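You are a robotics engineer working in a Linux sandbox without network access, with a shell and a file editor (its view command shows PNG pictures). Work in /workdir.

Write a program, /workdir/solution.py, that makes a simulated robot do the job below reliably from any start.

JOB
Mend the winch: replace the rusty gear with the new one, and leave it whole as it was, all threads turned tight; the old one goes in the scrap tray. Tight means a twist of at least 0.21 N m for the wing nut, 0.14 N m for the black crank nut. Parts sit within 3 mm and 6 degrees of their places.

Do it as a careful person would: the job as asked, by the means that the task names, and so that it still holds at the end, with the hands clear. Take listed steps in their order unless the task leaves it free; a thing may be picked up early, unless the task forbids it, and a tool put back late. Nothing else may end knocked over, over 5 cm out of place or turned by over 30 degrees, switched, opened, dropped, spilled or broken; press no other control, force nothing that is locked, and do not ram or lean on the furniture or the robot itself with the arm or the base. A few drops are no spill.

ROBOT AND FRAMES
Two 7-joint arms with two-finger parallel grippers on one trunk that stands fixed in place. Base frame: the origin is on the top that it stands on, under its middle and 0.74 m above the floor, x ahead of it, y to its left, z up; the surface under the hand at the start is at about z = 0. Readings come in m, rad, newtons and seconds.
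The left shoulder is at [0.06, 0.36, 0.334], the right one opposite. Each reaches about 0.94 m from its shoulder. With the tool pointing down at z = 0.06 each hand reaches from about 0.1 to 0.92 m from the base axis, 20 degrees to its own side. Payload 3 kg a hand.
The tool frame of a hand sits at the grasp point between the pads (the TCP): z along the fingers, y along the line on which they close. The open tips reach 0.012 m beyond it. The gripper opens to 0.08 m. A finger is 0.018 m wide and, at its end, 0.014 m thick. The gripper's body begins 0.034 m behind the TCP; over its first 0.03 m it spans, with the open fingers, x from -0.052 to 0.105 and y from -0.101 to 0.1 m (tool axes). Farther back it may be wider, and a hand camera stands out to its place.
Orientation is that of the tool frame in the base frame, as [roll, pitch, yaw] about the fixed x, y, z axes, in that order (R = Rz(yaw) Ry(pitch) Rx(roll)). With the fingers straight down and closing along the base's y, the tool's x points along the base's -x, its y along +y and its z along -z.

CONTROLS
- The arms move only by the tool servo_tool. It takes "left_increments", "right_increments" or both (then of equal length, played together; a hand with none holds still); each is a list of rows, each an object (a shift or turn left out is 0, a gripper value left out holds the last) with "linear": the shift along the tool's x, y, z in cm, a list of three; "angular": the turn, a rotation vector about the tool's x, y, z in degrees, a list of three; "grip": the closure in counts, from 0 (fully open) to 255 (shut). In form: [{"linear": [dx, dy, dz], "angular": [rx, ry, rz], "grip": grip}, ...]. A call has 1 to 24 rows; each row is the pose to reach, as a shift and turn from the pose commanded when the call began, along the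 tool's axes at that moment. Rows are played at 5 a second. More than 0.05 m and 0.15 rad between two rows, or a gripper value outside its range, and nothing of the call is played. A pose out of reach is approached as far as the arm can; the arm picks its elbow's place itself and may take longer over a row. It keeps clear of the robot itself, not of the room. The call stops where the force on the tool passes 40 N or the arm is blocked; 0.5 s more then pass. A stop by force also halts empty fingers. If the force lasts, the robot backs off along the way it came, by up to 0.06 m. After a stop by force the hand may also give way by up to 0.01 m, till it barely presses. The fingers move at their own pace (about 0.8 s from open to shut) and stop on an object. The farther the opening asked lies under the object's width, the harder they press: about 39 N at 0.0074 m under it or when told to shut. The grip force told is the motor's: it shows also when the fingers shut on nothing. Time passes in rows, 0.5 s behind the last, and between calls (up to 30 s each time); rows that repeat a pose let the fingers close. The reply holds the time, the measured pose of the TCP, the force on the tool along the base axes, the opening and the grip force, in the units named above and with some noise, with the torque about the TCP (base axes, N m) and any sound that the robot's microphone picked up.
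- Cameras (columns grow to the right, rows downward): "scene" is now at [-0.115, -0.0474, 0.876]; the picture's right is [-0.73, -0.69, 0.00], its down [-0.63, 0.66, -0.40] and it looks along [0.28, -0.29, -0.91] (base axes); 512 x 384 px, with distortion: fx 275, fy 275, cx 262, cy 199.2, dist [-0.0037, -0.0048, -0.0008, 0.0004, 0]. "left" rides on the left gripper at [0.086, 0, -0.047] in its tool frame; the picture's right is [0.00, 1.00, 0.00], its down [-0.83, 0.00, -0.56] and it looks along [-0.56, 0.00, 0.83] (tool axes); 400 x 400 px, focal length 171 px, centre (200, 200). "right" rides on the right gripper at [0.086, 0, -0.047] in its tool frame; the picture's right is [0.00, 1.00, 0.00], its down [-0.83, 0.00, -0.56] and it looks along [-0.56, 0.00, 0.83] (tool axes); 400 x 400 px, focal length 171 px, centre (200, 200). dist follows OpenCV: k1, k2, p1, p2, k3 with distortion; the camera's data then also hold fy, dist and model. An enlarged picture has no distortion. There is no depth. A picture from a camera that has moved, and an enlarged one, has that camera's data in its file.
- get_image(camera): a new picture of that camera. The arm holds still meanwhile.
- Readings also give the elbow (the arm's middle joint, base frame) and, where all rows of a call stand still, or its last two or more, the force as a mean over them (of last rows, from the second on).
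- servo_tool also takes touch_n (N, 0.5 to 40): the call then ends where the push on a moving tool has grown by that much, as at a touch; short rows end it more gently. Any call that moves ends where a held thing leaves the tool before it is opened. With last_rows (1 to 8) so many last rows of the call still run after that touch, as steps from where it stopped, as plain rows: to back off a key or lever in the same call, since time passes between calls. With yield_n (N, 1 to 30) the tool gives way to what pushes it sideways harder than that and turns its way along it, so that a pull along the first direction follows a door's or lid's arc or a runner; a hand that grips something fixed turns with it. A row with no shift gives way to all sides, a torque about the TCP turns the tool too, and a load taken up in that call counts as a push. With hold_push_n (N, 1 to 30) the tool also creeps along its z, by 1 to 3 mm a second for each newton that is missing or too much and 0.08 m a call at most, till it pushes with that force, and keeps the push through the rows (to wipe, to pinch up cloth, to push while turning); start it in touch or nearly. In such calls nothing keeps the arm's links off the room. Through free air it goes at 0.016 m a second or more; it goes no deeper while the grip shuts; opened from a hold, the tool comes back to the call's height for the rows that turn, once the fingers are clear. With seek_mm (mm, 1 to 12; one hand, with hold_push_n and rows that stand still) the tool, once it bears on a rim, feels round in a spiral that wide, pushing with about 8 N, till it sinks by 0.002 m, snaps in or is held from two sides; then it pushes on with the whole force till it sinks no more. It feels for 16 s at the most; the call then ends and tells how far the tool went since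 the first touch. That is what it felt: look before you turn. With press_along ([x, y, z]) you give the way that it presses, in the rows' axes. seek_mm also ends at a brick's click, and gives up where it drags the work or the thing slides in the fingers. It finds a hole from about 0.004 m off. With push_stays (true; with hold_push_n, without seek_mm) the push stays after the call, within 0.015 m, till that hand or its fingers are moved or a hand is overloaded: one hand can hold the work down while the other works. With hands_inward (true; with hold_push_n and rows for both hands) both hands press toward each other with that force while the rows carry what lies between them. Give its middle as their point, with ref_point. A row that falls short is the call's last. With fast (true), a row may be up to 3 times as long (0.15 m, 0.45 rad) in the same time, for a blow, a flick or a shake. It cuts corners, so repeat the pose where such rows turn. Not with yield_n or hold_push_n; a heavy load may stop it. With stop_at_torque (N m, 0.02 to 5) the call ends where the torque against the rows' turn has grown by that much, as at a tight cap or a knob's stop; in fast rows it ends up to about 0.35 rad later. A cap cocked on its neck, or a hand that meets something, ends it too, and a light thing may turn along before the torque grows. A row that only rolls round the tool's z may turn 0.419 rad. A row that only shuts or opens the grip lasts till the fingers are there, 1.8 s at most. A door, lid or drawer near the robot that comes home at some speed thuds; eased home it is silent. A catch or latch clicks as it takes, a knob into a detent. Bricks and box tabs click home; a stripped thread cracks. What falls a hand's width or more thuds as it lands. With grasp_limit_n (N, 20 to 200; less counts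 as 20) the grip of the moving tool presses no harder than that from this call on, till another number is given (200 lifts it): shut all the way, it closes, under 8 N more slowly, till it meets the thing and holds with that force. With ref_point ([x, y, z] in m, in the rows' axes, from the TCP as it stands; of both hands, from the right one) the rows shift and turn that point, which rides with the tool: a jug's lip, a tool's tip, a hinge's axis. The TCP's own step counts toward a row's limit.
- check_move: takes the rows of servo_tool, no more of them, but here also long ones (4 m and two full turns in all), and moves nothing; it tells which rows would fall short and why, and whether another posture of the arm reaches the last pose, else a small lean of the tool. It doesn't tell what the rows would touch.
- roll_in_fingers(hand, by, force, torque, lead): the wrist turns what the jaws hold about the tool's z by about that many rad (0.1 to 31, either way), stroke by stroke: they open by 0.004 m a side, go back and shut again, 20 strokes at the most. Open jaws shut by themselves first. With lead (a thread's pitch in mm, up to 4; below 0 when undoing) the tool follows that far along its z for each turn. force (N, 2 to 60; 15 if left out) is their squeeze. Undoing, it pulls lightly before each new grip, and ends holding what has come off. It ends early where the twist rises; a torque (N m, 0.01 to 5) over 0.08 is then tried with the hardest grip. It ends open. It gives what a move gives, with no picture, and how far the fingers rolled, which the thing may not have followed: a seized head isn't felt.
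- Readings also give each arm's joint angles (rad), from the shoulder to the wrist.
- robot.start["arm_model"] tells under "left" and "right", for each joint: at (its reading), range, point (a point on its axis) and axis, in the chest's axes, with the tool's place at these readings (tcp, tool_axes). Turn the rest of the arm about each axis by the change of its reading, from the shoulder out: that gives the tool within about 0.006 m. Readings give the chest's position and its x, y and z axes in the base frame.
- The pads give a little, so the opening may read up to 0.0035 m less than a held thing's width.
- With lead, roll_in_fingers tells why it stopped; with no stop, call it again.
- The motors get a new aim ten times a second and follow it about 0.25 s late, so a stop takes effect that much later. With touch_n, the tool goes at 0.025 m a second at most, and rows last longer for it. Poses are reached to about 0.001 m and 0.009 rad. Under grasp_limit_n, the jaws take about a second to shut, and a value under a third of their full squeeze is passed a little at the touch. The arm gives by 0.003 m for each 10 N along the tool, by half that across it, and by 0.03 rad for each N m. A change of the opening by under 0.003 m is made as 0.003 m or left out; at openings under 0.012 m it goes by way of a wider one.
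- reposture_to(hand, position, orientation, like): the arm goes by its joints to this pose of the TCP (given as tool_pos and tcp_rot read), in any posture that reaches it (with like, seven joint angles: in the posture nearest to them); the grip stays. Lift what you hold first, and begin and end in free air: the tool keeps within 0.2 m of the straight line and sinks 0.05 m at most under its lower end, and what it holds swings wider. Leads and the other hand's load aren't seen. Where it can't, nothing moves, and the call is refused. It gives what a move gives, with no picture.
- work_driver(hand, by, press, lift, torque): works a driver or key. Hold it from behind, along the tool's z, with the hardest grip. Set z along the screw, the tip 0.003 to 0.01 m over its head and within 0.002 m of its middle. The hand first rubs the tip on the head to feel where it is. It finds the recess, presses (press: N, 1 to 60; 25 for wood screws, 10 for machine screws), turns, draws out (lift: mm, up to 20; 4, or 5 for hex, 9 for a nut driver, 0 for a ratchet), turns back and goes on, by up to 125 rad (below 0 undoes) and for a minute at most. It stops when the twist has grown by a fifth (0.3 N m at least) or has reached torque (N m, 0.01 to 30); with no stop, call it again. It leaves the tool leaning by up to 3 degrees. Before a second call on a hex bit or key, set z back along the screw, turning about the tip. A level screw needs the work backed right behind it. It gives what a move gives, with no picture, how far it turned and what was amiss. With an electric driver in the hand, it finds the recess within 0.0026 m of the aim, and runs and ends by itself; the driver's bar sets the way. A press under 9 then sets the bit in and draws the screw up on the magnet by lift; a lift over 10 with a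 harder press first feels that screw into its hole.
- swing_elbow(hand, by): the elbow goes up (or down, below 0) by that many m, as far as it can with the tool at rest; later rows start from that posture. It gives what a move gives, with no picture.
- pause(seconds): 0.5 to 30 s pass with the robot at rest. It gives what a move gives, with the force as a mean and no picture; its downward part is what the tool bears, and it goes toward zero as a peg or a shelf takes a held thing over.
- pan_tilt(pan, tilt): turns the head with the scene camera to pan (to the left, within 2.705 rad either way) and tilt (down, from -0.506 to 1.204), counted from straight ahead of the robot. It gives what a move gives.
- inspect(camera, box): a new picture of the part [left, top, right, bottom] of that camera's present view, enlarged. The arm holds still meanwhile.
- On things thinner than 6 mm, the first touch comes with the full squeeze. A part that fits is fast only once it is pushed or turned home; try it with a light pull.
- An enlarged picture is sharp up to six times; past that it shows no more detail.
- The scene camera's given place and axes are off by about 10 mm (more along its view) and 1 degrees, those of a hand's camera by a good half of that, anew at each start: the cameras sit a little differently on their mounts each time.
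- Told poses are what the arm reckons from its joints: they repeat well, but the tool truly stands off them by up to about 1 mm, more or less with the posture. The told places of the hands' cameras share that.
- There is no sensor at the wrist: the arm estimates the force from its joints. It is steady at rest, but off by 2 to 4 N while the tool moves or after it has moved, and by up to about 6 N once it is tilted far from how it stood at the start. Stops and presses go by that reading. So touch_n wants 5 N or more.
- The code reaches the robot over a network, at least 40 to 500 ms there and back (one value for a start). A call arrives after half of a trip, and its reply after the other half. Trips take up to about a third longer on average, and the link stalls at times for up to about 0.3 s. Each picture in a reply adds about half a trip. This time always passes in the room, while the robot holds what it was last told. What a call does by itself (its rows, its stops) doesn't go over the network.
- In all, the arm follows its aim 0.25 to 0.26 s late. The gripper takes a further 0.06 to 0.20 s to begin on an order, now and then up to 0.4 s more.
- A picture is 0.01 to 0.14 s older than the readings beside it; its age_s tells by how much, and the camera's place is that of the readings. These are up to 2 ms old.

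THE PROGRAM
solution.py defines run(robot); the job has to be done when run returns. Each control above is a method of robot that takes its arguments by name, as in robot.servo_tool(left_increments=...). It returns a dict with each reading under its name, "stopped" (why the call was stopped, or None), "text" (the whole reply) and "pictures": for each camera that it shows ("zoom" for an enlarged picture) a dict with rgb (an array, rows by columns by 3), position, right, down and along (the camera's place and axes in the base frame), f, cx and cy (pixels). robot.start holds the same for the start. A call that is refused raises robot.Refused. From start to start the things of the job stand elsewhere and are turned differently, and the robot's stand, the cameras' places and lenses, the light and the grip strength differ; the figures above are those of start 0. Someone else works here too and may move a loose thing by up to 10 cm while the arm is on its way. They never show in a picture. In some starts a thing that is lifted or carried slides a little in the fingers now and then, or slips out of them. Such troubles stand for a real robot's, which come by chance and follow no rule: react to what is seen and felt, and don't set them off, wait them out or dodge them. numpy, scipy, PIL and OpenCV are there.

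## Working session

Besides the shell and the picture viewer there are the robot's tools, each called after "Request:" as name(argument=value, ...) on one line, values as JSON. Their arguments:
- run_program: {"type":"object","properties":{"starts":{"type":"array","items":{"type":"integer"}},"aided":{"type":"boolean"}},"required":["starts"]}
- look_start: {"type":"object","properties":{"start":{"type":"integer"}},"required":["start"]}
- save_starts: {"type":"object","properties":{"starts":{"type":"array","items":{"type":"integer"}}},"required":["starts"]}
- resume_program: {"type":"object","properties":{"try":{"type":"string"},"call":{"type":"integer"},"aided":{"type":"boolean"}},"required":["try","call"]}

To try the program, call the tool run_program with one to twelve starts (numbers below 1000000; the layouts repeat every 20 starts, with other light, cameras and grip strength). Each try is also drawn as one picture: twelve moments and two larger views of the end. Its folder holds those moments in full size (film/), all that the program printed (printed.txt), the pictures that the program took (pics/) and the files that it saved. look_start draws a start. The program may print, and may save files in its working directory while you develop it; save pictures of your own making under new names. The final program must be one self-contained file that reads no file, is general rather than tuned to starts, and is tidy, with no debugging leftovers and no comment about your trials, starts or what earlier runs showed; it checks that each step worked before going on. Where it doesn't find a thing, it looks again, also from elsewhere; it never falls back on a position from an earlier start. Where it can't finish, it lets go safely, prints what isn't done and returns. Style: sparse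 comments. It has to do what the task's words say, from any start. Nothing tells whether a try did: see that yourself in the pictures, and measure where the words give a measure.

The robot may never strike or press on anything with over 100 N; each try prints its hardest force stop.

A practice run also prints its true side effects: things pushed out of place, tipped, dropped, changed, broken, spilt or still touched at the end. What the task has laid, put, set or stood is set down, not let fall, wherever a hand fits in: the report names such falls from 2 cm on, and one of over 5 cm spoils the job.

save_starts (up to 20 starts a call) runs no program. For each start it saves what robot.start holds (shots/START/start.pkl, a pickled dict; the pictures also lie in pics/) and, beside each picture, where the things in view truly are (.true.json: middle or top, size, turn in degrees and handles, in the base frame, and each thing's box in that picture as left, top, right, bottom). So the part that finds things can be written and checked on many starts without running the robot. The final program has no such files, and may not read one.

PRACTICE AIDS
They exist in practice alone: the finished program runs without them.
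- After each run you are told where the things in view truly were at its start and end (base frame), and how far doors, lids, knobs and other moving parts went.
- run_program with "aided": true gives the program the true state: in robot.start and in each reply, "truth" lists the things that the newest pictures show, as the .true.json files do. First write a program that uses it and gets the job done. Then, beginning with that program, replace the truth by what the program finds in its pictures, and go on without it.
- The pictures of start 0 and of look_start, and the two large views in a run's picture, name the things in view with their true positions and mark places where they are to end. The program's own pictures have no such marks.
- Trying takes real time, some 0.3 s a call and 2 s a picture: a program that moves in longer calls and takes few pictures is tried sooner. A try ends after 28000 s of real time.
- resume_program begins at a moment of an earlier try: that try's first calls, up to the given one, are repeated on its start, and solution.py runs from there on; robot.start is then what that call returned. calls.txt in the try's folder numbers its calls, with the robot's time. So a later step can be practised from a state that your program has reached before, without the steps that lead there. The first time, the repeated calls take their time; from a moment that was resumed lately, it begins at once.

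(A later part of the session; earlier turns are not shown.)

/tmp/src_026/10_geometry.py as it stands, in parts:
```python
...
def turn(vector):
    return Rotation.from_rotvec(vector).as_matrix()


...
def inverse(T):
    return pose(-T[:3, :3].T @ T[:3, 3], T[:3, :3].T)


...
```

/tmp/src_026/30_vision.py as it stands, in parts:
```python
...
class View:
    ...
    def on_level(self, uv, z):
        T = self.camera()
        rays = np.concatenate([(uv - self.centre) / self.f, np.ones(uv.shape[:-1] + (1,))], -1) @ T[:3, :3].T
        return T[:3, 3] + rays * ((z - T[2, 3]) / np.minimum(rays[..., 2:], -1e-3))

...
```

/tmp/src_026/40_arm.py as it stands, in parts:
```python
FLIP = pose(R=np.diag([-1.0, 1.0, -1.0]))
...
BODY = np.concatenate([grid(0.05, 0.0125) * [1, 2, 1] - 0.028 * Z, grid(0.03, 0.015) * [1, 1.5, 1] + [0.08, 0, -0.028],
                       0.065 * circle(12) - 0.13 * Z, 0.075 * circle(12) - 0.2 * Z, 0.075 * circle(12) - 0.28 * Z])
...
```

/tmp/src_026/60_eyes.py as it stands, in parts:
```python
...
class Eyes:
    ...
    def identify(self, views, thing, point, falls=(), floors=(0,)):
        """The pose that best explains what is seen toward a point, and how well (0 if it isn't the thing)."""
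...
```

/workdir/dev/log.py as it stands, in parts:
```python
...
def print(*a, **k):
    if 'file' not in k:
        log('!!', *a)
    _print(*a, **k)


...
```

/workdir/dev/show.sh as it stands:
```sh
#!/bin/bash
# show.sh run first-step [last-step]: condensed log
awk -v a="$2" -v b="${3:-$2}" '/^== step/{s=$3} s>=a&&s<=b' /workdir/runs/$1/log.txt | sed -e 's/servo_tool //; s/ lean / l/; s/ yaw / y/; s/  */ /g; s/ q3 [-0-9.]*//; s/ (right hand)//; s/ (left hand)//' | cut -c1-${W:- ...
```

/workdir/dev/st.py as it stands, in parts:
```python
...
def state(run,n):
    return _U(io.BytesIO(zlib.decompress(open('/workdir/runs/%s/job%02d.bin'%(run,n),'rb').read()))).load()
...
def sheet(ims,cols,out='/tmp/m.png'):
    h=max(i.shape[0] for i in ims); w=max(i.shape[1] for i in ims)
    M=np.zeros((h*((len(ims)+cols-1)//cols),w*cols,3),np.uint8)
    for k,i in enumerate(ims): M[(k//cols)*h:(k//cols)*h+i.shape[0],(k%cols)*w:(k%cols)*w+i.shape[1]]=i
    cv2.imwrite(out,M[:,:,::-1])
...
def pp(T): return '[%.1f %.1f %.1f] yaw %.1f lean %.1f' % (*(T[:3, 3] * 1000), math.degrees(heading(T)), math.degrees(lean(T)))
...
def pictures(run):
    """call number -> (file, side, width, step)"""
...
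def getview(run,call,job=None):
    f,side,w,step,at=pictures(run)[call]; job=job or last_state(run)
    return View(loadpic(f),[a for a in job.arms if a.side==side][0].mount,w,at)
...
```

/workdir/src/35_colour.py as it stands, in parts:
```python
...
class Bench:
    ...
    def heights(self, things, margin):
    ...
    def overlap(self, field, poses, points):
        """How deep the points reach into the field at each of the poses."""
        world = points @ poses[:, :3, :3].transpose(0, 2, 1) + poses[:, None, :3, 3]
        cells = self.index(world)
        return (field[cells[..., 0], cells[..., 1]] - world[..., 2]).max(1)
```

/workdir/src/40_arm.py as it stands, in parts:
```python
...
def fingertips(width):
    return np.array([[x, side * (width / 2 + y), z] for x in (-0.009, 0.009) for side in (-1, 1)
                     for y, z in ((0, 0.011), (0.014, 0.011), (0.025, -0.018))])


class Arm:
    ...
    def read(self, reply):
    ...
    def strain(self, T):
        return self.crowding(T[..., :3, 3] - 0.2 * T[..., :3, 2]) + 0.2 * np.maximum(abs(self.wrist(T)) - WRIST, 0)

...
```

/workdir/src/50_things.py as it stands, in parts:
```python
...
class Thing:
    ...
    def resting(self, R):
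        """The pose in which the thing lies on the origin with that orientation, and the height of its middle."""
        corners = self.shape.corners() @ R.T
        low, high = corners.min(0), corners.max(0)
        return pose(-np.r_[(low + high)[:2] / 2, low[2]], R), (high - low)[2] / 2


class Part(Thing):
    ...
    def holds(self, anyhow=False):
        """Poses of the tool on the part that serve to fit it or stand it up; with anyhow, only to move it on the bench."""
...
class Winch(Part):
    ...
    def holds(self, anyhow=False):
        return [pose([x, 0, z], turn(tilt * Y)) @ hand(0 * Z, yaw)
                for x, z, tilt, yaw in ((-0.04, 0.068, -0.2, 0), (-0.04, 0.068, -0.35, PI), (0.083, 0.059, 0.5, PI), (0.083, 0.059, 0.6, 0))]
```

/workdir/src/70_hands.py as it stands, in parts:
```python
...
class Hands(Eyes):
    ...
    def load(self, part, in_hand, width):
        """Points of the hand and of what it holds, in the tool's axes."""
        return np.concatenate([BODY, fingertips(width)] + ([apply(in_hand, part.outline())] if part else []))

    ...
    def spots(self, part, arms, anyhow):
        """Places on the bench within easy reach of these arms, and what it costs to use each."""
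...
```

```bash
cd /workdir; W=175 dev/show.sh 028_start105 1 | grep -v "match n.* q 0.[0-4]" | grep -v "inspect" | sed 's/ & \[0.209.*//' | head -150
```

```text
== step 1 wings[0]
 > choose wing nut 
 plan ('right', '[0.0 0.0 24.0] y0.0 l0.0', '[230.0 140.0 0.0] yaw 150.0 lean 0.0')
 > grasp right wing nut 
 #270 right=1 t548 [304.8 -166.4 135.2] y95.1 l31.3 f[-2. -0. 0.] tq 0.16 w 30.4 q7 -0.44
 #271 right=14 t552 [229.4 140.5 134.4] y0.5 l0.1 f[0. 0. 1.] tq -0.02 w 16.5 q7 1.32
 T winch frame [0.337, 0.196, 0.055] y-95.0 t0 z0.0
 T new gear [0.358, 0.058, 0.044] y88.0 t0 z0.0
 T winch cover plate [0.51, -0.179, 0.006] y-120.0 t0 z0.0
 T winch crank [0.268, 0.01, 0.024] y-150.0 t0 z0.0
 T wing nut [0.23, 0.141, 0.01] y-180.0 t0 z0.0
 T black crank nut [0.191, 0.101, 0.008] y34.0 t0 z0.0
 T rusty gear [0.306, -0.176, 0.048] y-115.0 t0 z0.004
 T scrap tray [0.291, -0.176, 0.018] y-85.0 t0 z0.0
 match n298 [229.8 140.6 0.0] y0.3 l0.0 q 0.84 (0.1s)
 #274 right=1 t554 [229.7 140.9 134.6] y0.2 l0.1 f[1. 0. 0.] tq 0.00 w 16.5 q7 1.32
 #275 right=3 t555 [229.5 140.6 49.3] y0.2 l0.1 f[ 0. -1. 2.] tq 0.02 w 16.5 q7 1.39
 match n298 [230.0 140.5 0.0] y0.5 l0.0 q 0.84 (0.1s)
 #278 right=1 t557 [229.8 140.1 49.1] y0.2 l0.1 f[ 0. -0. 2.] tq 0.02 w 16.5 q7 1.39
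 #279 right=5 touch=8 t559 [229.5 140.5 23.7] y0.2 l0.1 f[-0. 0. 1.] tq 0.10 w 16.5 q7 1.40
 #280 right=1 t560 [229.4 140.4 23.5] y0.7 l0.1 f[0. 1. 2.] tq 0.06 w 2.4 q7 1.40
 > lift right wing nut
 #281 right=4 touch=12 t561 [229.9 140.5 41.5] y0.7 l0.1 f[ 0. -2. 1.] tq -0.01 w 2.4 q7 1.38
 #282 right=9 t564 [360.0 -0.8 87.7] y35.4 l28.8 f[-2. -2. 0.] tq 0.16 w 2.4 q7 0.28
 #283 right=5 t565 [360.2 -44.6 63.2] y35.4 l28.6 f[-1. 0. 2.] tq 0.16 w 10.4 q7 0.23
 > recover
 #284 right=1 t566 [360.0 -45.5 63.3] y35.4 l28.6 f[0. 1. 2.] tq 0.08 w 16.3 q7 0.23
 #285 right=3 t568 [359.4 -44.8 136.0] y35.4 l28.5 f[-0. -1. 1.] tq 0.08 w 16.3 q7 0.20
 > find wing nut
 #286 right=9 t570 [349.4 -49.9 201.0] y92.3 l0.1 f[ 1. 1. -0.] tq -0.02 w 16.3 q7 -0.87
 > on_seat right wing nut
 > on_bench right wing nut 0.1200
 T new gear [0.378, 0.015, 0.012] y8.0 t94 z-0.008
 T wing nut [0.339, -0.018, 0.007] y178.0 t90 z-0.005
 match n298 [339.0 -7.9 7.4] y-1.5 l90.4 q 0.50 (0.4s)
 match n298 [339.1 -7.9 7.4] y18.3 l90.7 q 0.88 (0.4s)
 now [339.1 -7.9 7.4] y18.3 l90.7
 > park wing nut 
 > choose wing nut 
 plan None
 > choose wing nut 
 plan ('left', '[1.4 3.9 11.9] y-170.0 l90.7', '[404.9 -8.0 7.5] yaw 168.3 lean 90.7')
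 > grasp left wing nut 
 #293 right=15 t582 [405.7 -412.4 331.5] y36.3 l0.3 f[-1. 0. -0.] tq -0.03 w 16.3 q7 -0.78
 #294 left_=24 t587 [333.7 37.6 134.8] y-142.5 l0.1 f[ 0. 2. -0.] tq 0.00 w 39.9 q7 -1.62
 #295 left_=2 t588 [337.1 -20.5 134.9] y-152.0 l0.1 f[-2. 0. 0.] tq 0.10 w 39.9 q7 -1.68
 match n298 [340.9 -7.6 7.5] y18.0 l89.5 q 0.73 (0.2s)
 #298 left_=1 t590 [339.3 -19.3 134.8] y-151.4 l1.2 f[-2. 0. 0.] tq 0.11 w 39.9 q7 -1.71
 #299 left_=4 t592 [339.8 -19.1 35.7] y-151.4 l1.4 f[-0. 1. 2.] tq 0.05 w 39.9 q7 -1.66
 match n298 [340.7 -7.6 7.7] y18.2 l89.6 q 0.65 (0.1s)
 #302 left_=1 t594 [338.4 -19.1 36.6] y-151.9 l1.4 f[-0. 0. 2.] tq 0.05 w 39.9 q7 -1.66
 #303 left_=5 touch=8 t595 [338.3 -19.6 13.6] y-151.9 l1.3 f[-0. -0. 1.] tq -0.07 w 39.9 q7 -1.67 STOP row 5: touch; line
 #304 left_=1 t597 [338.7 -19.7 14.3] y-151.9 l1.1 f[-0. 0. 2.] tq -0.10 w 13.9 q7 -1.67
 > lift left wing nut
 #305 left_=4 touch=12 t598 [338.7 -19.3 31.5] y-151.8 l1.1 f[-1. 0. -0.] tq 0.02 w 13.9 q7 -1.68
 SLID? wing nut [0.2 5.7 1. ] tilt 99 vs 89.6
 > set_down left 
 #306 left_=1 t599 [338.7 -19.4 32.6] y-151.8 l1.1 f[-0. 1. 0.] tq 0.01 w 13.9 q7 -1.68
 SLID? wing nut [0.2 5.6 0.1] tilt 99 vs 89.6
 #307 left_=21 t604 [411.3 1.8 41.7] y-1.9 l0.1 f[-1. 2. -0.] tq 0.10 w 13.9 q7 0.39
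 SLID? wing nut [3.5 6.3 0.2] tilt 100 vs 90.9
 > trace_held left
 T wing nut [0.405, 0.006, 0.035] y-31.0 t100 z0.023
 nominal q 0.20 [403.2 -8.3 35.4] y167.9 l90.9
 hold [0.9 6.6 12.7] y-170.0 l90.7 slid False change [ 0. -0. 0.] [0. 0. 0.] world [403.2 -8.3 35.6] yaw 167.9 lean 90.9
 #310 left_=1 t606 [411.2 1.9 41.8] y-2.1 l0.1 f[-1. 2. -0.] tq 0.10 w 13.9 q7 0.39
 SLID? wing nut [3.4 6.1 0.3] tilt 100 vs 90.9
 #311 left_=8 touch=6 t608 [411.3 2.4 14.4] y-2.1 l0.1 f[0. 1. 2.] tq 0.12 w 13.9 q7 0.35 STOP row 8: touch; line
 SLID? wing nut [3.5 5.6 0.9] tilt 100 vs 90.9
 T new gear [0.377, 0.015, 0.012] y6.0 t94 z-0.008
 T wing nut [0.405, 0.006, 0.007] y-31.0 t100 z-0.005
 #312 left_=1 t609 [411.3 2.4 14.3] y-2.1 l0.1 f[0. 1. 0.] tq 0.11 w 27.9 q7 0.35
 #313 left_=2 t610 [410.7 2.4 44.2] y-2.1 l0.1 f[-0. 0. -1.] tq 0.05 w 27.9 q7 0.40
 > find wing nut
 #314 left_=4 t611 [411.3 2.5 135.2] y-2.1 l0.2 f[-1. 0. -1.] tq -0.01 w 27.9 q7 0.58
 #315 left_=13 t614 [403.2 -10.1 200.1] y-92.2 l0.1 f[ 0. -0. 0.] tq 0.00 w 27.9 q7 -0.81
 > on_seat left wing nut
 > on_bench left wing nut 0.1200
 T new gear [0.377, 0.015, 0.012] y5.0 t94 z-0.008
 T wing nut [0.405, 0.005, 0.007] y-26.0 t90 z-0.005
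 match n298 [402.0 -3.1 7.5] y173.4 l90.2 q 0.79 (0.4s)
 now [402.0 -3.1 7.5] y173.4 l90.2
 > park wing nut 
 > choose wing nut 
 plan None
 > choose wing nut 
 plan ('right', '[2.0 6.1 12.0] y-153.3 l80.9', '[404.2 -10.0 7.5] yaw 173.4 lean 90.2')
 > grasp right wing nut 
 #320 left_=24 t625 [303.5 611.0 330.7] y0.6 l0.4 f[-1. 0. 0.] tq 0.00 w 27.9 q7 -0.34
 #321 swing_elbow hand=left by=0.2 t626 [303.7 611.1 330.2] y0.6 l0.2 f[-0. 1. 1.] tq 0.08 w 27.9 q7 -0.60
 #322 right=18 t630 [407.6 7.7 134.1] y5.0 l18.9 f[ 1. -0. 2.] tq 0.12 w 40.3 q7 0.64
 #323 swing_elbow hand=right by=0.2 t631 [407.9 7.0 134.2] y5.1 l18.8 f[ 0. -0. 2.] tq 0.11 w 40.3 q7 0.64
 match n298 [400.9 -3.7 7.6] y173.5 l89.8 q 0.70 (0.1s)
 #326 right=1 t633 [407.0 6.1 133.9] y4.4 l19.1 f[2. 0. 1.] tq 0.04 w 40.3 q7 0.63
 #327 right=4 t635 [406.9 5.7 38.6] y4.6 l19.0 f[-0. -1. 2.] tq 0.09 w 40.3 q7 0.68
 match n298 [400.4 -3.9 7.7] y173.2 l90.1 q 0.59 (0.1s)
 #330 right=1 t637 [406.9 5.7 38.1] y4.4 l19.0 f[-0. -1. 1.] tq 0.19 w 40.3 q7 0.68
 #331 right=5 touch=8 t638 [407.1 5.6 24.2] y4.4 l18.6 f[ 0. -1. 1.] tq 0.07 w 40.3 q7 0.69 STOP row 5: touch; line
 T new gear [0.383, 0.017, 0.012] y4.0 t94 z-0.009
 T wing nut [0.407, 0.005, 0.007] y-34.0 t90 z-0.005
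!! setback the fingers came down on something beside the wing nut
 > recover
 #332 right=1 t639 [406.2 5.7 24.2] y4.4 l18.6 f[ 1. -1. 2.] tq 0.07 w 46.2 q7 0.69
 #333 right=4 t641 [406.7 5.6 135.1] y4.4 l18.6 f[0. 0. 0.] tq 0.12 w 46.2 q7 0.65
 now [400.4 -3.9 7.7] y173.2 l90.1
 > park wing nut 
 > choose wing nut 
 plan None
 > choose wing nut 
 plan ('right', '[2.0 6.1 12.0] y-153.4 l80.8', '[404.1 -10.0 7.5] yaw 173.2 lean 90.1')
 > grasp right wing nut 
 #334 right=1 t642 [405.3 7.1 135.0] y4.4 l19.1 f[-2. -1. 2.] tq 0.16 w 40.3 q7 0.65
 #335 swing_elbow hand=right by=0.2 t643 [405.2 7.1 134.9] y4.4 l19.1 f[-2. -1. 2.] tq 0.16 w 40.3 q7 0.65
 T new gear [0.384, 0.017, 0.012] y4.0 t94 z-0.008
 match n298 [402.1 -3.1 7.7] y165.7 l90.1 q 0.64 (0.1s)
 #338 right=2 t646 [408.9 6.9 135.1] y-4.2 l19.8 f[ 0. -0. 2.] tq 0.06 w 40.3 q7 0.72
 #339 right=4 t647 [408.7 7.1 38.9] y-4.1 l20.1 f[ 1. -0. 2.] tq -0.01 w 40.3 q7 0.74
 match n298 [402.0 -3.2 7.9] y165.2 l89.7 q 0.62 (0.1s)
 #342 right=1 t649 [408.3 7.0 39.3] y-4.1 l19.5 f[1. 0. 3.] tq 0.06 w 40.3 q7 0.74
 #343 right=5 touch=8 t651 [409.1 6.8 24.3] y-4.1 l19.5 f[-1. 0. 1.] tq 0.07 w 40.3 q7 0.74 STOP row 5: touch; line
 T new gear [0.385, 0.018, 0.012] y-2.0 t94 z-0.009
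 T wing nut [0.409, 0.004, 0.007] y-41.0 t90 z-0.005
!! setback the fingers came down on something beside the wing nut
 > recover
 #344 right=1 t652 [408.8 7.0 24.3] y-4.1 l19.5 f[1. 0. 1.] tq 0.13 w 46.2 q7 0.74
 #345 right=4 t653 [408.2 6.3 135.1] y-4.1 l19.4 f[-0. 0. -1.] tq 0.05 w 46.2 q7 0.72
 now [402.0 -3.2 7.9] y165.2 l89.7
 > park wing nut 
 > choose wing nut 
 plan None
 > choose wing nut 
 plan ('left', '[1.3 3.8 12.0] y-169.4 l89.7', '[402.4 -9.7 7.4] yaw 165.2 lean 89.7')
 > grasp left wing nut 
 #346 right=18 t658 [405.6 -413.7 329.0] y36.3 l0.3 f[1. 0. 2.] tq 0.01 w 46.2 q7 -0.79
 #347 left_=24 t663 [403.9 35.7 134.5] y-6.4 l0.5 f[1. 1. 1.] tq -0.10 w 39.9 q7 0.73
 #348 left_=1 t664 [408.6 6.7 134.3] y-4.0 l0.2 f[0. 1. 0.] tq 0.08 w 39.9 q7 0.83
 T new gear [0.384, 0.018, 0.012] y-2.0 t94 z-0.008
 match n298 [403.5 -2.8 7.9] y158.6 l90.0 q 0.65 (0.1s)
 #351 left_=1 t666 [411.4 6.6 134.5] y-10.1 l0.6 f[-2. 1. -2.] tq 0.11 w 39.9 q7 0.72
 #352 left_=4 t667 [411.0 6.6 35.8] y-10.0 l0.6 f[-2. -0. 1.] tq -0.05 w 39.9 q7 0.86
 #355 left_=1 t669 [411.3 6.6 36.3] y-10.5 l0.3 f[-1. -0. 1.] tq -0.04 w 39.9 q7 0.86
 #356 left_=6 touch=8 t671 [412.1 7.4 12.6] y-10.5 l0.3 f[-0. 1. 2.] tq 0.04 w 39.8 q7 0.89
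 #357 left_=1 t672 [412.2 7.0 12.7] y-10.5 l0.3 f[-1. 0. 3.] tq 0.07 w 16.8 q7 0.89
 > lift left wing nut
 #358 left_=4 touch=12 t674 [411.5 7.1 29.9] y-10.4 l0.3 f[-2. 1. -1.] tq -0.05 w 14.6 q7 0.87
 SLID? wing nut [0.9 4.7 2.2] tilt 94 vs 89.7
 > set_down left 
 #359 left_=1 t674 [411.0 6.6 56.6] y-10.5 l0.3 f[-1. -0. -1.] tq -0.02 w 14.6 q7 0.83
 SLID? wing nut [1.5 5.1 2.9] tilt 94 vs 89.8
 #360 left_=2 t675 [410.1 0.2 39.9] y-4.4 l0.6 f[-2. 0. -0.] tq 0.18 w 14.6 q7 0.96
```

```bash
cd /workdir; cat > /tmp/t7.py <<'E'
exec(open('/workdir/dev/st.py').read())
job=state('028_start105',1); w=job.wings[0]
for c in (288,290,291,292,317,318,319):
    try: v=getview('028_start105',c,job)
    except KeyError: continue
    q,T=job.identify([v],w,v.on_level(v.size/2,.01),w.falls)
    if T is None: continue
    w.pose=T; print(c,q,pp(T),T[:3,2])
    for h in w.holds():
        S=T@h; print('  ',pp(S@FLIP),S[:3,2],[[round(1000*job.bench.overlap(job.heights(w,margin=m),S[None],P)[0]) for P in (BODY,fingertips(.045))] for m in (.015,.005,0)],[a.strain(S) for a in job.arms])
        places,costs=job.spots(w,[job.arm],False)
        cr=job.bench.overlap(job.heights(w),places@h,job.load(w,inverse(h),.045)); print('     ',len(places),(cr<.001).sum(),np.sort(cr)[:3], np.sort(job.arm.strain(places@h)[cr<.001])[:3])
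E
python3 /tmp/t7.py;  W=175 dev/show.sh 028_start105 2 | grep -v "match n.* q 0.[0-4]" | grep -v "inspect" | sed 's/ & \[0.209.*//' | head -70
```

```text
292 0.8747513857339244 [338.9 -7.6 7.5] yaw 18.1 lean 90.6 [-0.0232 -0.9997 -0.0111]
   [338.6 -19.6 14.6] yaw -91.5 lean 44.7 [ 0.019   0.703  -0.7109] [[27, 46], [9, 46], [-6, 25]] [np.float64(0.20300626770081165), np.float64(0.0)]
      9000 3369 [-0.0005 -0.0005 -0.0005] [0. 0. 0.]
   [338.6 -19.6 14.4] yaw 88.5 lean 28.6 [ 0.013   0.4793 -0.8776] [[29, 46], [29, 46], [29, 46]] [np.float64(0.0), np.float64(0.20329859705971726)]
      9000 3215 [-0.0005 -0.0005 -0.0005] [0. 0. 0.]
319 0.7852816118658548 [401.9 -3.1 7.5] yaw 173.4 lean 90.2 [ 0.4236  0.9058 -0.0032]
   [406.9 7.7 14.7] yaw 64.9 lean 44.7 [-0.2986 -0.6367 -0.7109] [[105, 66], [85, 50], [75, -1]] [np.float64(0.0), np.float64(0.14214284801750168)]
      9000 3318 [-0.0005 -0.0005 -0.0005] [0. 0. 0.]
   [406.9 7.7 14.5] yaw -115.1 lean 28.6 [-0.2036 -0.4341 -0.8776] [[75, 61], [56, 46], [56, -1]] [np.float64(0.13480005730719924), np.float64(0.0)]
      9000 3154 [-0.0005 -0.0005 -0.0005] [0. 0. 0.]
== step 2 knob
 > choose black nut 
 plan ('right', '[0.0 0.0 15.5] y-30.0 l0.0', '[190.0 100.0 0.0] yaw 150.0 lean 0.0')
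 > grasp right black nut 
 #505 right=15 t873 [189.7 100.0 135.6] y120.1 l0.1 f[0. 1. 0.] tq 0.14 w 42.7 q7 -0.70
 T wing nut [0.209, 0.0, 0.01] y-60.0 t0 z0.0
 match n132 [190.6 100.7 0.0] y150.1 l0.0 q 0.84 (0.1s)
 #508 right=1 t875 [190.4 100.9 135.7] y120.0 l0.1 f[ 0. 1. -0.] tq 0.09 w 42.7 q7 -0.70
 #509 right=4 t876 [190.3 101.4 41.2] y120.0 l0.1 f[-1. 0. 3.] tq 0.08 w 42.7 q7 -0.56
 match n132 [190.5 100.5 0.0] y150.1 l0.0 q 0.95 (0.1s)
 #512 right=1 t878 [190.3 101.1 41.3] y120.0 l0.1 f[-1. 0. 2.] tq 0.08 w 42.7 q7 -0.56
 #513 right=6 touch=8 t880 [190.5 100.8 16.5] y120.0 l0.1 f[-1. 3. 1.] tq 0.20 w 42.7 q7 -0.53
 #514 right=1 t882 [189.8 100.9 16.4] y120.0 l0.1 f[-0. 1. 2.] tq 0.03 w 29.1 q7 -0.53
 > lift right black nut
 #515 right=4 touch=12 t883 [190.4 101.0 34.7] y120.0 l0.1 f[ 0. -1. -1.] tq 0.02 w 29.1 q7 -0.55
 #516 right=9 t885 [369.4 -10.0 94.0] y92.0 l28.4 f[-4. 2. 1.] tq 0.42 w 29.1 q7 -0.39
 #517 right=5 t887 [369.8 -54.6 77.4] y92.0 l28.2 f[-2. 1. 3.] tq 0.25 w 37.1 q7 -0.41
 > recover
 #518 right=1 t888 [369.8 -54.7 77.2] y92.0 l28.6 f[-1. 2. 1.] tq 0.13 w 43.0 q7 -0.41
 #519 right=2 t889 [369.7 -55.1 134.1] y92.0 l28.5 f[-4. 0. 0.] tq 0.40 w 43.0 q7 -0.45
 > find black nut
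 #520 right=4 t890 [370.3 -65.4 200.0] y88.5 l0.0 f[-1. 1. 0.] tq 0.05 w 43.0 q7 -0.78
 > on_seat right black nut
 > on_bench right black nut 0.1200
 T wing nut [0.475, -0.102, 0.007] y-105.0 t90 z-0.005
 T black crank nut [0.308, -0.03, 0.015] y80.0 t85 z-0.006
 T wing nut [0.209, 0.0, 0.01] y-60.0 t0 z0.0
 match n132 [278.2 -27.6 14.5] y128.5 l86.9 q 0.68 (0.3s)
 now [278.2 -27.6 14.5] y128.5 l86.9
 > park black nut 
 > choose black nut 
 plan ('right', '[-0.0 3.1 10.2] y-90.0 l42.2', '[190.3 58.2 3.6] yaw -171.5 lean 14.3')
 > grasp right black nut 
 #527 right=10 t898 [286.4 -20.7 134.0] y38.1 l44.8 f[-1. -0. 2.] tq 0.28 w 43.0 q7 0.16
!! setback the black nut is not where it was
 > recover
 #530 right=1 t900 [286.3 -21.3 134.2] y38.2 l44.8 f[-1. -1. 2.] tq 0.25 w 49.0 q7 0.16
 > find black nut
 #531 right=11 t903 [279.9 -30.0 199.9] y101.4 l0.3 f[-0. 0. 0.] tq 0.05 w 49.0 q7 -0.80
 > on_seat right black nut
 > on_bench right black nut 0.1200
 match n132 [278.6 -25.7 14.5] y121.1 l86.7 q 0.69 (0.3s)
 match n132 [315.6 -29.7 14.5] y-86.8 l91.1 q 0.89 (0.3s)
 now [315.6 -29.7 14.5] y-86.8 l91.1
 > park black nut 
 > choose black nut 
 plan ('right', '[-0.0 3.0 9.9] y90.0 l62.5', '[191.5 81.0 3.6] yaw -56.8 lean 14.3')
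 > grasp right black nut 
 #538 right=14 t913 [305.6 -30.8 135.1] y3.3 l28.9 f[-2. 1. -1.] tq -0.02 w 43.0 q7 0.24
 #539 swing_elbow hand=right by=0.2 t916 [305.5 -30.4 135.3] y3.4 l28.5 f[ 0. 2. -2.] tq -0.09 w 43.0 q7 1.92
 match n132 [314.7 -30.1 14.4] y-81.8 l91.4 q 0.63 (0.1s)
 #542 right=1 t918 [304.4 -31.7 134.8] y8.3 l28.9 f[-0. 2. -1.] tq -0.20 w 43.0 q7 1.86
 #543 right=4 t920 [304.2 -30.8 42.1] y8.1 l29.0 f[0. 0. 1.] tq -0.03 w 43.0 q7 1.78
 T wing nut [0.475, -0.102, 0.007] y-105.0 t90 z-0.005
 match n132 [314.4 -30.3 14.5] y-82.4 l91.8 q 0.79 (0.1s)
 #546 right=1 t922 [304.2 -32.3 42.1] y7.6 l29.4 f[-3. 2. 0.] tq -0.13 w 43.0 q7 1.79
 #547 right=5 touch=8 t923 [303.7 -31.4 20.7] y7.7 l29.3 f[0. 1. 1.] tq -0.05 w 43.0 q7 1.63 STOP row 5: touch; line
!! setback the fingers came down on something beside the black nut
 > recover
 #548 right=1 t924 [303.7 -31.4 20.7] y7.7 l29.4 f[0. 1. 1.] tq -0.04 w 49.0 q7 1.63
 #549 right=4 t926 [303.7 -32.3 135.3] y7.8 l29.2 f[-1. 2. 0.] tq -0.16 w 49.0 q7 1.43
 now [314.4 -30.3 14.5] y-82.4 l91.8
 > park black nut 
 > choose black nut 
 plan ('right', '[0.0 3.0 9.9] y90.0 l63.1', '[191.5 81.1 3.6] yaw -52.4 lean 14.4')
 > grasp right black nut 
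 #550 right=1 t927 [304.9 -32.1 135.1] y7.6 l28.7 f[-0. 2. -0.] tq -0.17 w 43.0 q7 1.42
 #551 swing_elbow hand=right by=0.2 t929 [305.3 -32.1 135.2] y7.6 l28.7 f[-2. 0. -0.] tq -0.06 w 43.0 q7 1.92
 T wing nut [0.209, 0.0, 0.01] y-60.0 t0 z0.0
 match n132 [314.8 -29.7 14.5] y-80.2 l92.5 q 0.64 (0.1s)
```

```bash
cd /workdir; W=175 dev/show.sh 028_start105 3 6 | grep -v "match n.* q 0.[0-3]" | grep -v "inspect" | sed 's/ & \[0.209.*//' | head -150
```

```text
== step 3 new
 > choose new gear 
 plan ('right', '[0.0 0.0 85.0] y90.0 l0.0', '[350.0 40.0 0.0] yaw 0.0 lean 0.0')
 > grasp right new gear 
 #584 right=4 t963 [304.2 -31.9 134.7] y7.1 l28.5 f[-0. -0. -0.] tq 0.02 w 43.0 q7 1.52
 #585 right=16 t967 [357.8 56.8 135.2] y118.9 l0.1 f[ 1. -0. -1.] tq 0.06 w 30.9 q7 -1.35
 #586 swing_elbow hand=right by=0.2 t968 [357.9 56.7 135.4] y118.7 l0.1 f[ 1. -0. -1.] tq 0.08 w 30.9 q7 -1.35
 T wing nut [0.209, 0.0, 0.01] y-60.0 t0 z0.0
!! 3 new FAILED the new gear is not where it was
 > give_up
 #589 right=1 t970 [357.9 56.7 135.3] y118.7 l0.1 f[ 1. -0. -1.] tq 0.07 w 45.1 q7 -1.35
 #590 right=7 t972 [357.4 56.6 331.2] y118.6 l0.1 f[0. 2. 0.] tq 0.02 w 45.1 q7 -1.03
 #591 left_=1 t974 [306.3 611.9 329.3] y0.6 l0.3 f[-1. -0. -0.] tq -0.01 w 54.6 q7 -0.63
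== step 4 crank
 > choose crank 
 plan ('right', '[0.0 0.0 18.5] y180.0 l0.0', '[250.0 40.0 0.0] yaw -90.0 lean 0.0')
 > grasp right crank 
 #592 right=13 t977 [249.0 40.7 134.4] y30.0 l0.5 f[-1. -0. 1.] tq -0.01 w 45.1 q7 0.51
 #593 swing_elbow hand=right by=0.2 t978 [249.1 40.8 134.4] y30.2 l0.5 f[-0. 0. 1.] tq 0.00 w 45.1 q7 0.50
 match n440 [251.8 41.0 0.0] y-149.5 l0.0 q 0.77 (0.2s)
 #596 right=1 t980 [250.3 40.6 134.4] y30.2 l0.5 f[-1. 1. 2.] tq 0.07 w 45.1 q7 0.50
 #597 right=4 t981 [251.1 41.2 43.0] y30.2 l0.4 f[-0. 0. 3.] tq 0.02 w 45.1 q7 0.09
 T wing nut [0.475, -0.102, 0.007] y-105.0 t90 z-0.005
 match n440 [251.9 41.0 0.0] y-149.4 l0.0 q 0.73 (0.2s)
 #600 right=1 t983 [251.0 41.3 43.3] y30.3 l0.4 f[-2. 1. 2.] tq 0.03 w 45.1 q7 0.08
 #601 right=5 touch=8 t985 [251.0 41.4 18.1] y30.3 l0.4 f[-1. 0. 1.] tq 0.10 w 45.1 q7 -0.09
 #602 right=1 t986 [250.9 41.3 17.9] y30.3 l0.4 f[-1. -1. 1.] tq 0.07 w 32.5 q7 -0.09
 > lift right crank
 #603 right=9 touch=12 t989 [250.8 41.3 62.0] y30.3 l0.3 f[-1. -1. -1.] tq 0.03 w 32.5 q7 0.03
 #604 right=6 t991 [399.3 9.1 97.4] y32.3 l28.4 f[-1. -1. -1.] tq 0.27 w 32.5 q7 -0.17
 #605 swing_elbow hand=right by=0.2 t992 [400.3 9.9 98.6] y32.5 l28.4 f[-2. -1. 2.] tq 0.30 w 32.5 q7 0.05
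 T winch crank [0.422, -0.018, 0.104] y-148.0 t29 z0.076
 T black crank nut [0.311, -0.028, 0.015] y91.0 t90 z-0.004
 #606 right=5 t994 [400.2 -35.4 68.0] y32.5 l28.3 f[-2. 0. 2.] tq 0.25 w 40.5 q7 -0.14
 > recover
 #607 right=1 t995 [400.1 -35.4 68.3] y32.5 l28.3 f[-4. 0. 2.] tq 0.32 w 46.4 q7 -0.14
 #608 right=3 t996 [399.9 -35.8 136.2] y32.5 l28.2 f[-2. -2. 1.] tq 0.15 w 46.4 q7 -0.10
 > find new gear
 #609 right=10 t998 [359.8 54.6 201.1] y99.3 l0.3 f[-2. 1. 0.] tq 0.09 w 46.4 q7 -0.86
 #610 swing_elbow hand=right by=0.2 t999 [359.8 54.6 200.6] y99.1 l0.4 f[-2. 1. 0.] tq 0.10 w 46.4 q7 -0.86
 T winch crank [0.447, 0.011, 0.025] y-149.0 t52 z-0.004
 > on_seat right new gear
 > on_bench right new gear 0.1200
 T wing nut [0.209, 0.0, 0.01] y-60.0 t0 z0.0
 match n228 [378.5 -8.7 13.6] y175.3 l87.8 q 0.45 (0.4s)
 match n228 [377.5 -21.5 13.6] y175.7 l90.5 q 0.74 (0.5s)
 > find crank
 #617 right=4 t1006 [395.5 -40.2 200.1] y88.9 l0.1 f[ 0. -0. 2.] tq -0.03 w 46.4 q7 -0.73
 #618 swing_elbow hand=right by=0.2 t1006 [395.5 -39.9 200.3] y88.8 l0.1 f[ 0. -0. 2.] tq -0.02 w 46.4 q7 -0.73
 > on_seat right crank
 > on_bench right crank 0.1200
 T wing nut [0.475, -0.102, 0.007] y-105.0 t90 z-0.005
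 match n440 [374.5 -7.9 15.2] y-4.3 l92.1 q 0.41 (0.5s)
 match n440 [409.4 32.1 15.2] y-153.0 l80.7 q 0.55 (0.5s)
 now [409.4 32.1 15.2] y-153.0 l80.7
 > park crank 
 > choose crank 
 plan None
 > choose crank 
 plan ('right', '[0.0 0.0 20.0] y179.6 l80.7', '[424.3 -84.7 15.0] yaw -33.0 lean 80.7')
 > grasp right crank 
 #625 right=9 t1016 [426.8 40.9 135.2] y26.7 l0.3 f[-1. -0. 1.] tq -0.01 w 43.3 q7 0.03
 #626 swing_elbow hand=right by=0.2 t1018 [426.8 40.9 135.2] y26.7 l0.3 f[ 0. -1. 1.] tq 0.16 w 43.3 q7 0.11
 T wing nut [0.209, 0.0, 0.01] y-60.0 t0 z0.0
 match n440 [409.4 31.3 15.2] y-153.6 l79.4 q 0.40 (0.2s)
 match n440 [409.4 31.4 15.2] y-152.8 l79.5 q 0.40 (0.2s)
!! setback the crank is not where it was
 > recover
 > find crank
 #629 right=9 t1022 [410.0 29.6 199.9] y93.4 l0.1 f[-0. 1. 2.] tq -0.07 w 43.3 q7 -0.91
 #630 swing_elbow hand=right by=0.2 t1022 [410.0 29.6 200.2] y93.2 l0.1 f[-1. -0. 2.] tq -0.04 w 43.3 q7 -0.90
 > on_seat right crank
 > on_bench right crank 0.1200
 T wing nut [0.475, -0.102, 0.007] y-105.0 t90 z-0.005
 T wing nut [0.209, 0.0, 0.01] y-60.0 t0 z0.0
 match n440 [383.3 60.6 0.0] y178.0 l0.0 q 0.42 (0.5s)
 T wing nut [0.475, -0.102, 0.007] y-105.0 t90 z-0.005
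 match n440 [474.8 -115.8 15.2] y-0.2 l89.2 q 0.41 (0.5s)
 T wing nut [0.209, 0.0, 0.01] y-60.0 t0 z0.0
 match n440 [348.4 101.3 73.2] y17.8 l90.3 q 0.40 (0.5s)
 #639 right=13 t1036 [409.7 29.9 199.8] y-174.9 l0.1 f[-0. 1. 0.] tq 0.03 w 43.3 q7 -2.49
 #640 swing_elbow hand=right by=0.2 t1037 [409.8 29.9 199.8] y-175.1 l0.1 f[0. 1. 0.] tq 0.03 w 43.3 q7 -2.49
 > on_seat right crank
 > on_bench right crank 0.1200
 T wing nut [0.475, -0.102, 0.007] y-105.0 t90 z-0.005
 T wing nut [0.209, 0.0, 0.01] y-60.0 t0 z0.0
 T wing nut [0.475, -0.102, 0.007] y-105.0 t90 z-0.005
 #649 right=24 t1052 [410.0 29.6 200.2] y8.5 l0.1 f[ 1. -0. 0.] tq 0.00 w 43.3 q7 0.46
 #650 right=1 t1053 [410.1 29.4 200.1] y1.4 l0.1 f[-2. 2. 2.] tq 0.08 w 43.3 q7 0.56
 #651 swing_elbow hand=right by=0.2 t1054 [410.1 29.9 200.3] y1.5 l0.1 f[-1. 1. 1.] tq 0.12 w 43.3 q7 0.66
 > on_seat right crank
 > on_bench right crank 0.1500
 T wing nut [0.209, 0.0, 0.01] y-60.0 t0 z0.0
 match n440 [328.3 243.2 9.0] y-171.5 l0.0 q 0.46 (0.5s)
 match n440 [315.4 241.4 24.2] y-171.5 l89.5 q 0.46 (0.5s)
 #660 right=19 t1069 [410.0 29.4 300.9] y139.0 l0.3 f[-2. 0. 1.] tq 0.04 w 43.3 q7 -1.55
 #661 swing_elbow hand=right by=0.2 t1070 [409.9 29.4 300.5] y138.8 l0.3 f[-2. -0. 1.] tq 0.06 w 43.3 q7 -1.55
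 > on_seat right crank
 > on_bench right crank 0.3500
 T wing nut [0.475, -0.102, 0.007] y-105.0 t90 z-0.005
 T wing nut [0.209, 0.0, 0.01] y-60.0 t0 z0.0
 match n440 [409.4 31.3 15.2] y-155.7 l92.1 q 0.55 (0.5s)
 T wing nut [0.475, -0.102, 0.007] y-105.0 t90 z-0.005
 T wing nut [0.209, 0.0, 0.01] y-60.0 t0 z0.0
 match n440 [372.6 210.5 24.2] y28.1 l90.8 q 0.48 (0.4s)
 #672 right=13 t1086 [409.5 30.1 300.0] y47.2 l0.2 f[1. 1. 2.] tq -0.01 w 43.3 q7 0.06
 #673 swing_elbow hand=right by=0.2 t1087 [409.6 30.0 300.0] y47.4 l0.2 f[1. 1. 2.] tq -0.02 w 43.3 q7 0.05
 > on_seat right crank
 > on_bench right crank 0.3500
 T wing nut [0.475, -0.102, 0.007] y-105.0 t90 z-0.005
 T wing nut [0.209, 0.0, 0.01] y-60.0 t0 z0.0
 match n440 [384.2 59.6 -0.0] y178.6 l0.0 q 0.47 (0.5s)
 T wing nut [0.475, -0.102, 0.007] y-105.0 t90 z-0.005
 match n440 [409.4 31.2 15.2] y-154.4 l86.2 q 0.42 (0.5s)
 T wing nut [0.209, 0.0, 0.01] y-60.0 t0 z0.0
 match n440 [378.3 90.1 73.2] y-7.2 l91.5 q 0.41 (0.5s)
 T wing nut [0.475, -0.102, 0.007] y-105.0 t90 z-0.005
 T wing nut [0.209, 0.0, 0.01] y-60.0 t0 z0.0
 match n440 [352.7 194.8 24.2] y5.1 l88.8 q 0.51 (0.4s)
!! 4 crank FAILED the crank is lost
 > give_up
 #688 right=1 t1107 [409.6 30.0 300.0] y47.4 l0.2 f[0. 1. 1.] tq -0.01 w 57.5 q7 0.05
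 #689 right=2 t1108 [409.4 29.6 330.6] y47.4 l0.2 f[-0. 1. 1.] tq -0.01 w 57.5 q7 0.09
 #690 left_=1 t1110 [306.4 611.8 329.2] y0.6 l0.3 f[ 0. 0. -1.] tq 0.04 w 68.7 q7 -0.63
== step 5 wings[1]
 > choose wing nut 
 plan ('right', '[0.0 0.0 24.0] y0.0 l0.0', '[210.0 20.0 0.0] yaw 120.0 lean 0.0')
 > grasp right wing nut 
 #691 right=13 t1113 [208.9 -0.2 135.0] y120.7 l0.3 f[ 1. -0. 0.] tq 0.06 w 17.3 q7 -0.83
 #692 swing_elbow hand=right by=0.2 t1114 [209.2 -0.2 135.0] y120.5 l0.2 f[0. 1. 1.] tq 0.08 w 17.3 q7 -0.83
 match n298 [209.4 0.6 0.0] y119.7 l0.0 q 0.78 (0.1s)
 #695 right=1 t1116 [209.0 0.8 134.7] y119.6 l0.2 f[ 0. -1. 0.] tq 0.02 w 17.3 q7 -0.82
 #696 right=3 t1117 [209.5 0.8 48.8] y119.6 l0.2 f[0. 0. 2.] tq -0.03 w 17.3 q7 -1.41
 match n298 [209.1 0.4 0.0] y119.6 l0.0 q 0.79 (0.1s)
 #699 right=1 t1119 [209.5 0.7 48.7] y119.6 l0.2 f[ 0. -0. 2.] tq -0.03 w 17.3 q7 -1.40
 #700 right=5 touch=8 t1120 [209.6 0.3 23.7] y119.6 l0.2 f[ 0. -1. 0.] tq 0.04 w 17.3 q7 -1.64
 #701 right=1 t1122 [209.5 0.2 23.7] y119.7 l0.2 f[ 0. -1. 0.] tq 0.05 w 2.4 q7 -1.64
 > lift right wing nut
 #702 right=4 touch=12 t1123 [209.1 0.0 41.2] y119.7 l0.2 f[-1. -1. 0.] tq 0.06 w 2.4 q7 -1.58
 #703 right=5 t1125 [279.6 60.1 93.7] y113.1 l22.9 f[ 0. 1. -1.] tq 0.06 w 2.4 q7 -2.08
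 #704 swing_elbow hand=right by=0.2 t1126 [279.4 60.0 93.4] y113.0 l22.9 f[ 1. -1. 0.] tq 0.01 w 2.4 q7 -2.06
 T wing nut [0.277, 0.065, 0.08] y-67.0 t23 z0.065
 #705 right=5 t1128 [279.5 14.4 93.5] y113.0 l23.0 f[2. 0. 0.] tq 0.07 w 10.4 q7 -2.16
 > recover
 #706 right=1 t1128 [279.6 15.0 93.3] y113.0 l22.9 f[0. 0. 2.] tq 0.05 w 16.3 q7 -2.16
 #707 right=2 t1130 [279.2 14.9 134.7] y113.0 l22.9 f[-1. 0. 1.] tq -0.06 w 16.3 q7 -1.92
 > find wing nut
 #708 right=4 t1131 [275.4 25.4 200.7] y105.8 l0.0 f[-0. 1. 1.] tq -0.05 w 16.3 q7 -0.66
 #709 swing_elbow hand=right by=0.2 t1132 [275.2 25.7 199.9] y105.9 l0.1 f[-2. 0. 1.] tq -0.07 w 16.3 q7 -0.66
 T wing nut [0.257, 0.11, 0.01] y114.0 t180 z0.0
```

```bash
cd /workdir; W=175 dev/show.sh 028_start105 5 6 | grep -v "match n.* q 0.[0-3]" | grep -v "inspect" | sed 's/ & \[0.209.*//' | sed -n '28,75p;' | cut -c1-250; cat > /tmp/t8.py <<'E'
exec(open('/workdir/dev/st.py').read())
job=state('028_start105',4); c=job.crank
P=pictures('028_start105'); print([k for k in P if 617<k<690])
T=c.resting(turn(1.57*Y))[0]
ims=[]
for k in (620,622,624,628,632,642,665):
    if k in P: ims.append(getview('028_start105',k,job).rgb)
sheet(ims,3)
E
python3 /tmp/t8.py; grep -n "inspect" runs/028_start105/log.txt | sed -n '1,200p' | awk '{print $2}' | tr '\n' ' ' | cut -c1-100
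```

```text
 > on_bench right wing nut 0.1200
 match n298 [255.3 116.5 0.0] y110.2 l0.0 q 0.44 (0.2s)
 #718 right=13 t1146 [275.7 26.6 199.9] y-162.5 l0.2 f[-0. 1. 2.] tq 0.06 w 16.3 q7 -2.19
 #719 swing_elbow hand=right by=0.2 t1146 [275.5 26.2 199.7] y-162.7 l0.2 f[-0. 0. 1.] tq 0.02 w 16.3 q7 -2.19
 > on_seat right wing nut
 > on_bench right wing nut 0.1200
 match n298 [327.2 132.6 9.0] y110.2 l0.0 q 0.45 (0.2s)
 #734 right=24 t1173 [275.6 25.9 199.4] y21.0 l0.2 f[0. 1. 1.] tq 0.08 w 16.3 q7 0.80
 #735 right=1 t1174 [275.6 25.9 199.4] y13.9 l0.2 f[-1. 0. 2.] tq 0.06 w 16.3 q7 0.92
 #736 swing_elbow hand=right by=0.2 t1175 [275.6 25.9 199.4] y14.0 l0.2 f[-1. 0. 2.] tq 0.07 w 16.3 q7 0.92
 > on_seat right wing nut
 > on_bench right wing nut 0.1500
 T wing nut [0.475, -0.102, 0.007] y-105.0 t90 z-0.005 & [0.257, 0.11, 0.01] y114.0 t180 z0.0
 T wing nut [0.257, 0.11, 0.01] y114.0 t180 z0.0
 #749 right=19 t1195 [276.2 26.6 300.3] y151.5 l0.2 f[ 0. -0. 0.] tq 0.10 w 16.3 q7 -1.29
 #750 swing_elbow hand=right by=0.2 t1197 [276.0 26.5 300.1] y151.5 l0.2 f[-0. -0. 1.] tq -0.02 w 16.3 q7 -1.50
 > on_seat right wing nut
 > on_bench right wing nut 0.3500
 match n298 [254.6 113.9 0.0] y131.9 l0.0 q 0.47 (0.2s)
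 match n298 [328.1 136.3 9.0] y97.2 l0.0 q 0.57 (0.2s)
 match n298 [352.3 193.2 9.0] y64.8 l0.0 q 0.52 (0.1s)
 > find crank
 #765 right=9 t1219 [410.3 30.8 199.5] y92.6 l0.6 f[-0. -2. 3.] tq -0.03 w 16.3 q7 -0.92
 #766 swing_elbow hand=right by=0.2 t1220 [410.0 30.9 199.6] y92.8 l0.6 f[ 0. -1. 2.] tq -0.02 w 16.3 q7 -0.92
 > on_seat right crank
 > on_bench right crank 0.1200
 T wing nut [0.475, -0.102, 0.007] y-105.0 t90 z-0.005 & [0.257, 0.11, 0.01] y114.0 t180 z0.0
 T wing nut [0.257, 0.11, 0.01] y114.0 t180 z0.0
 T wing nut [0.475, -0.102, 0.007] y-105.0 t90 z-0.005 & [0.257, 0.11, 0.01] y114.0 t180 z0.0
 match n440 [467.3 -105.8 0.0] y9.6 l0.0 q 0.40 (0.4s)
 T wing nut [0.257, 0.11, 0.01] y114.0 t180 z0.0
 match n440 [349.6 183.3 9.0] y165.8 l0.0 q 0.40 (0.4s)
 #775 right=13 t1232 [410.4 31.0 199.2] y-175.4 l0.2 f[-2. -1. 1.] tq 0.00 w 16.3 q7 -2.50
 #776 swing_elbow hand=right by=0.2 t1233 [410.3 31.0 199.3] y-175.6 l0.2 f[-2. -1. 1.] tq 0.01 w 16.3 q7 -2.49
 > on_seat right crank
 > on_bench right crank 0.1200
 T wing nut [0.475, -0.102, 0.007] y-105.0 t90 z-0.005 & [0.257, 0.11, 0.01] y114.0 t180 z0.0
 T wing nut [0.257, 0.11, 0.01] y114.0 t180 z0.0
 T wing nut [0.475, -0.102, 0.007] y-105.0 t90 z-0.005 & [0.257, 0.11, 0.01] y114.0 t180 z0.0
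 #785 right=24 t1247 [411.0 30.9 199.6] y8.4 l0.4 f[-0. -0. 2.] tq 0.10 w 16.3 q7 0.46
 #786 right=1 t1248 [411.1 30.9 199.6] y1.2 l0.3 f[-1. 1. 3.] tq 0.17 w 16.3 q7 0.57
 #787 swing_elbow hand=right by=0.2 t1249 [410.7 31.0 199.3] y1.3 l0.3 f[0. 0. 1.] tq 0.05 w 16.3 q7 0.65
 > on_seat right crank
 > on_bench right crank 0.1500
 T wing nut [0.257, 0.11, 0.01] y114.0 t180 z0.0
 match n440 [328.4 243.5 9.0] y-171.6 l0.0 q 0.49 (0.4s)
 match n440 [325.4 194.5 24.2] y-4.7 l89.8 q 0.45 (0.4s)
 match n440 [303.0 251.8 24.2] y-165.2 l89.4 q 0.58 (0.4s)
[620, 622, 624, 628, 632, 634, 636, 638, 642, 644, 646, 648, 653, 655, 657, 659, 663, 665, 667, 669, 671, 675, 677, 679, 681, 683, 685, 687]
#273 #277 #288 #290 #292 #297 #301 #309 #317 #319 #325 #329 #337 #341 #350 #354 #362 #369 #378 #380 
```

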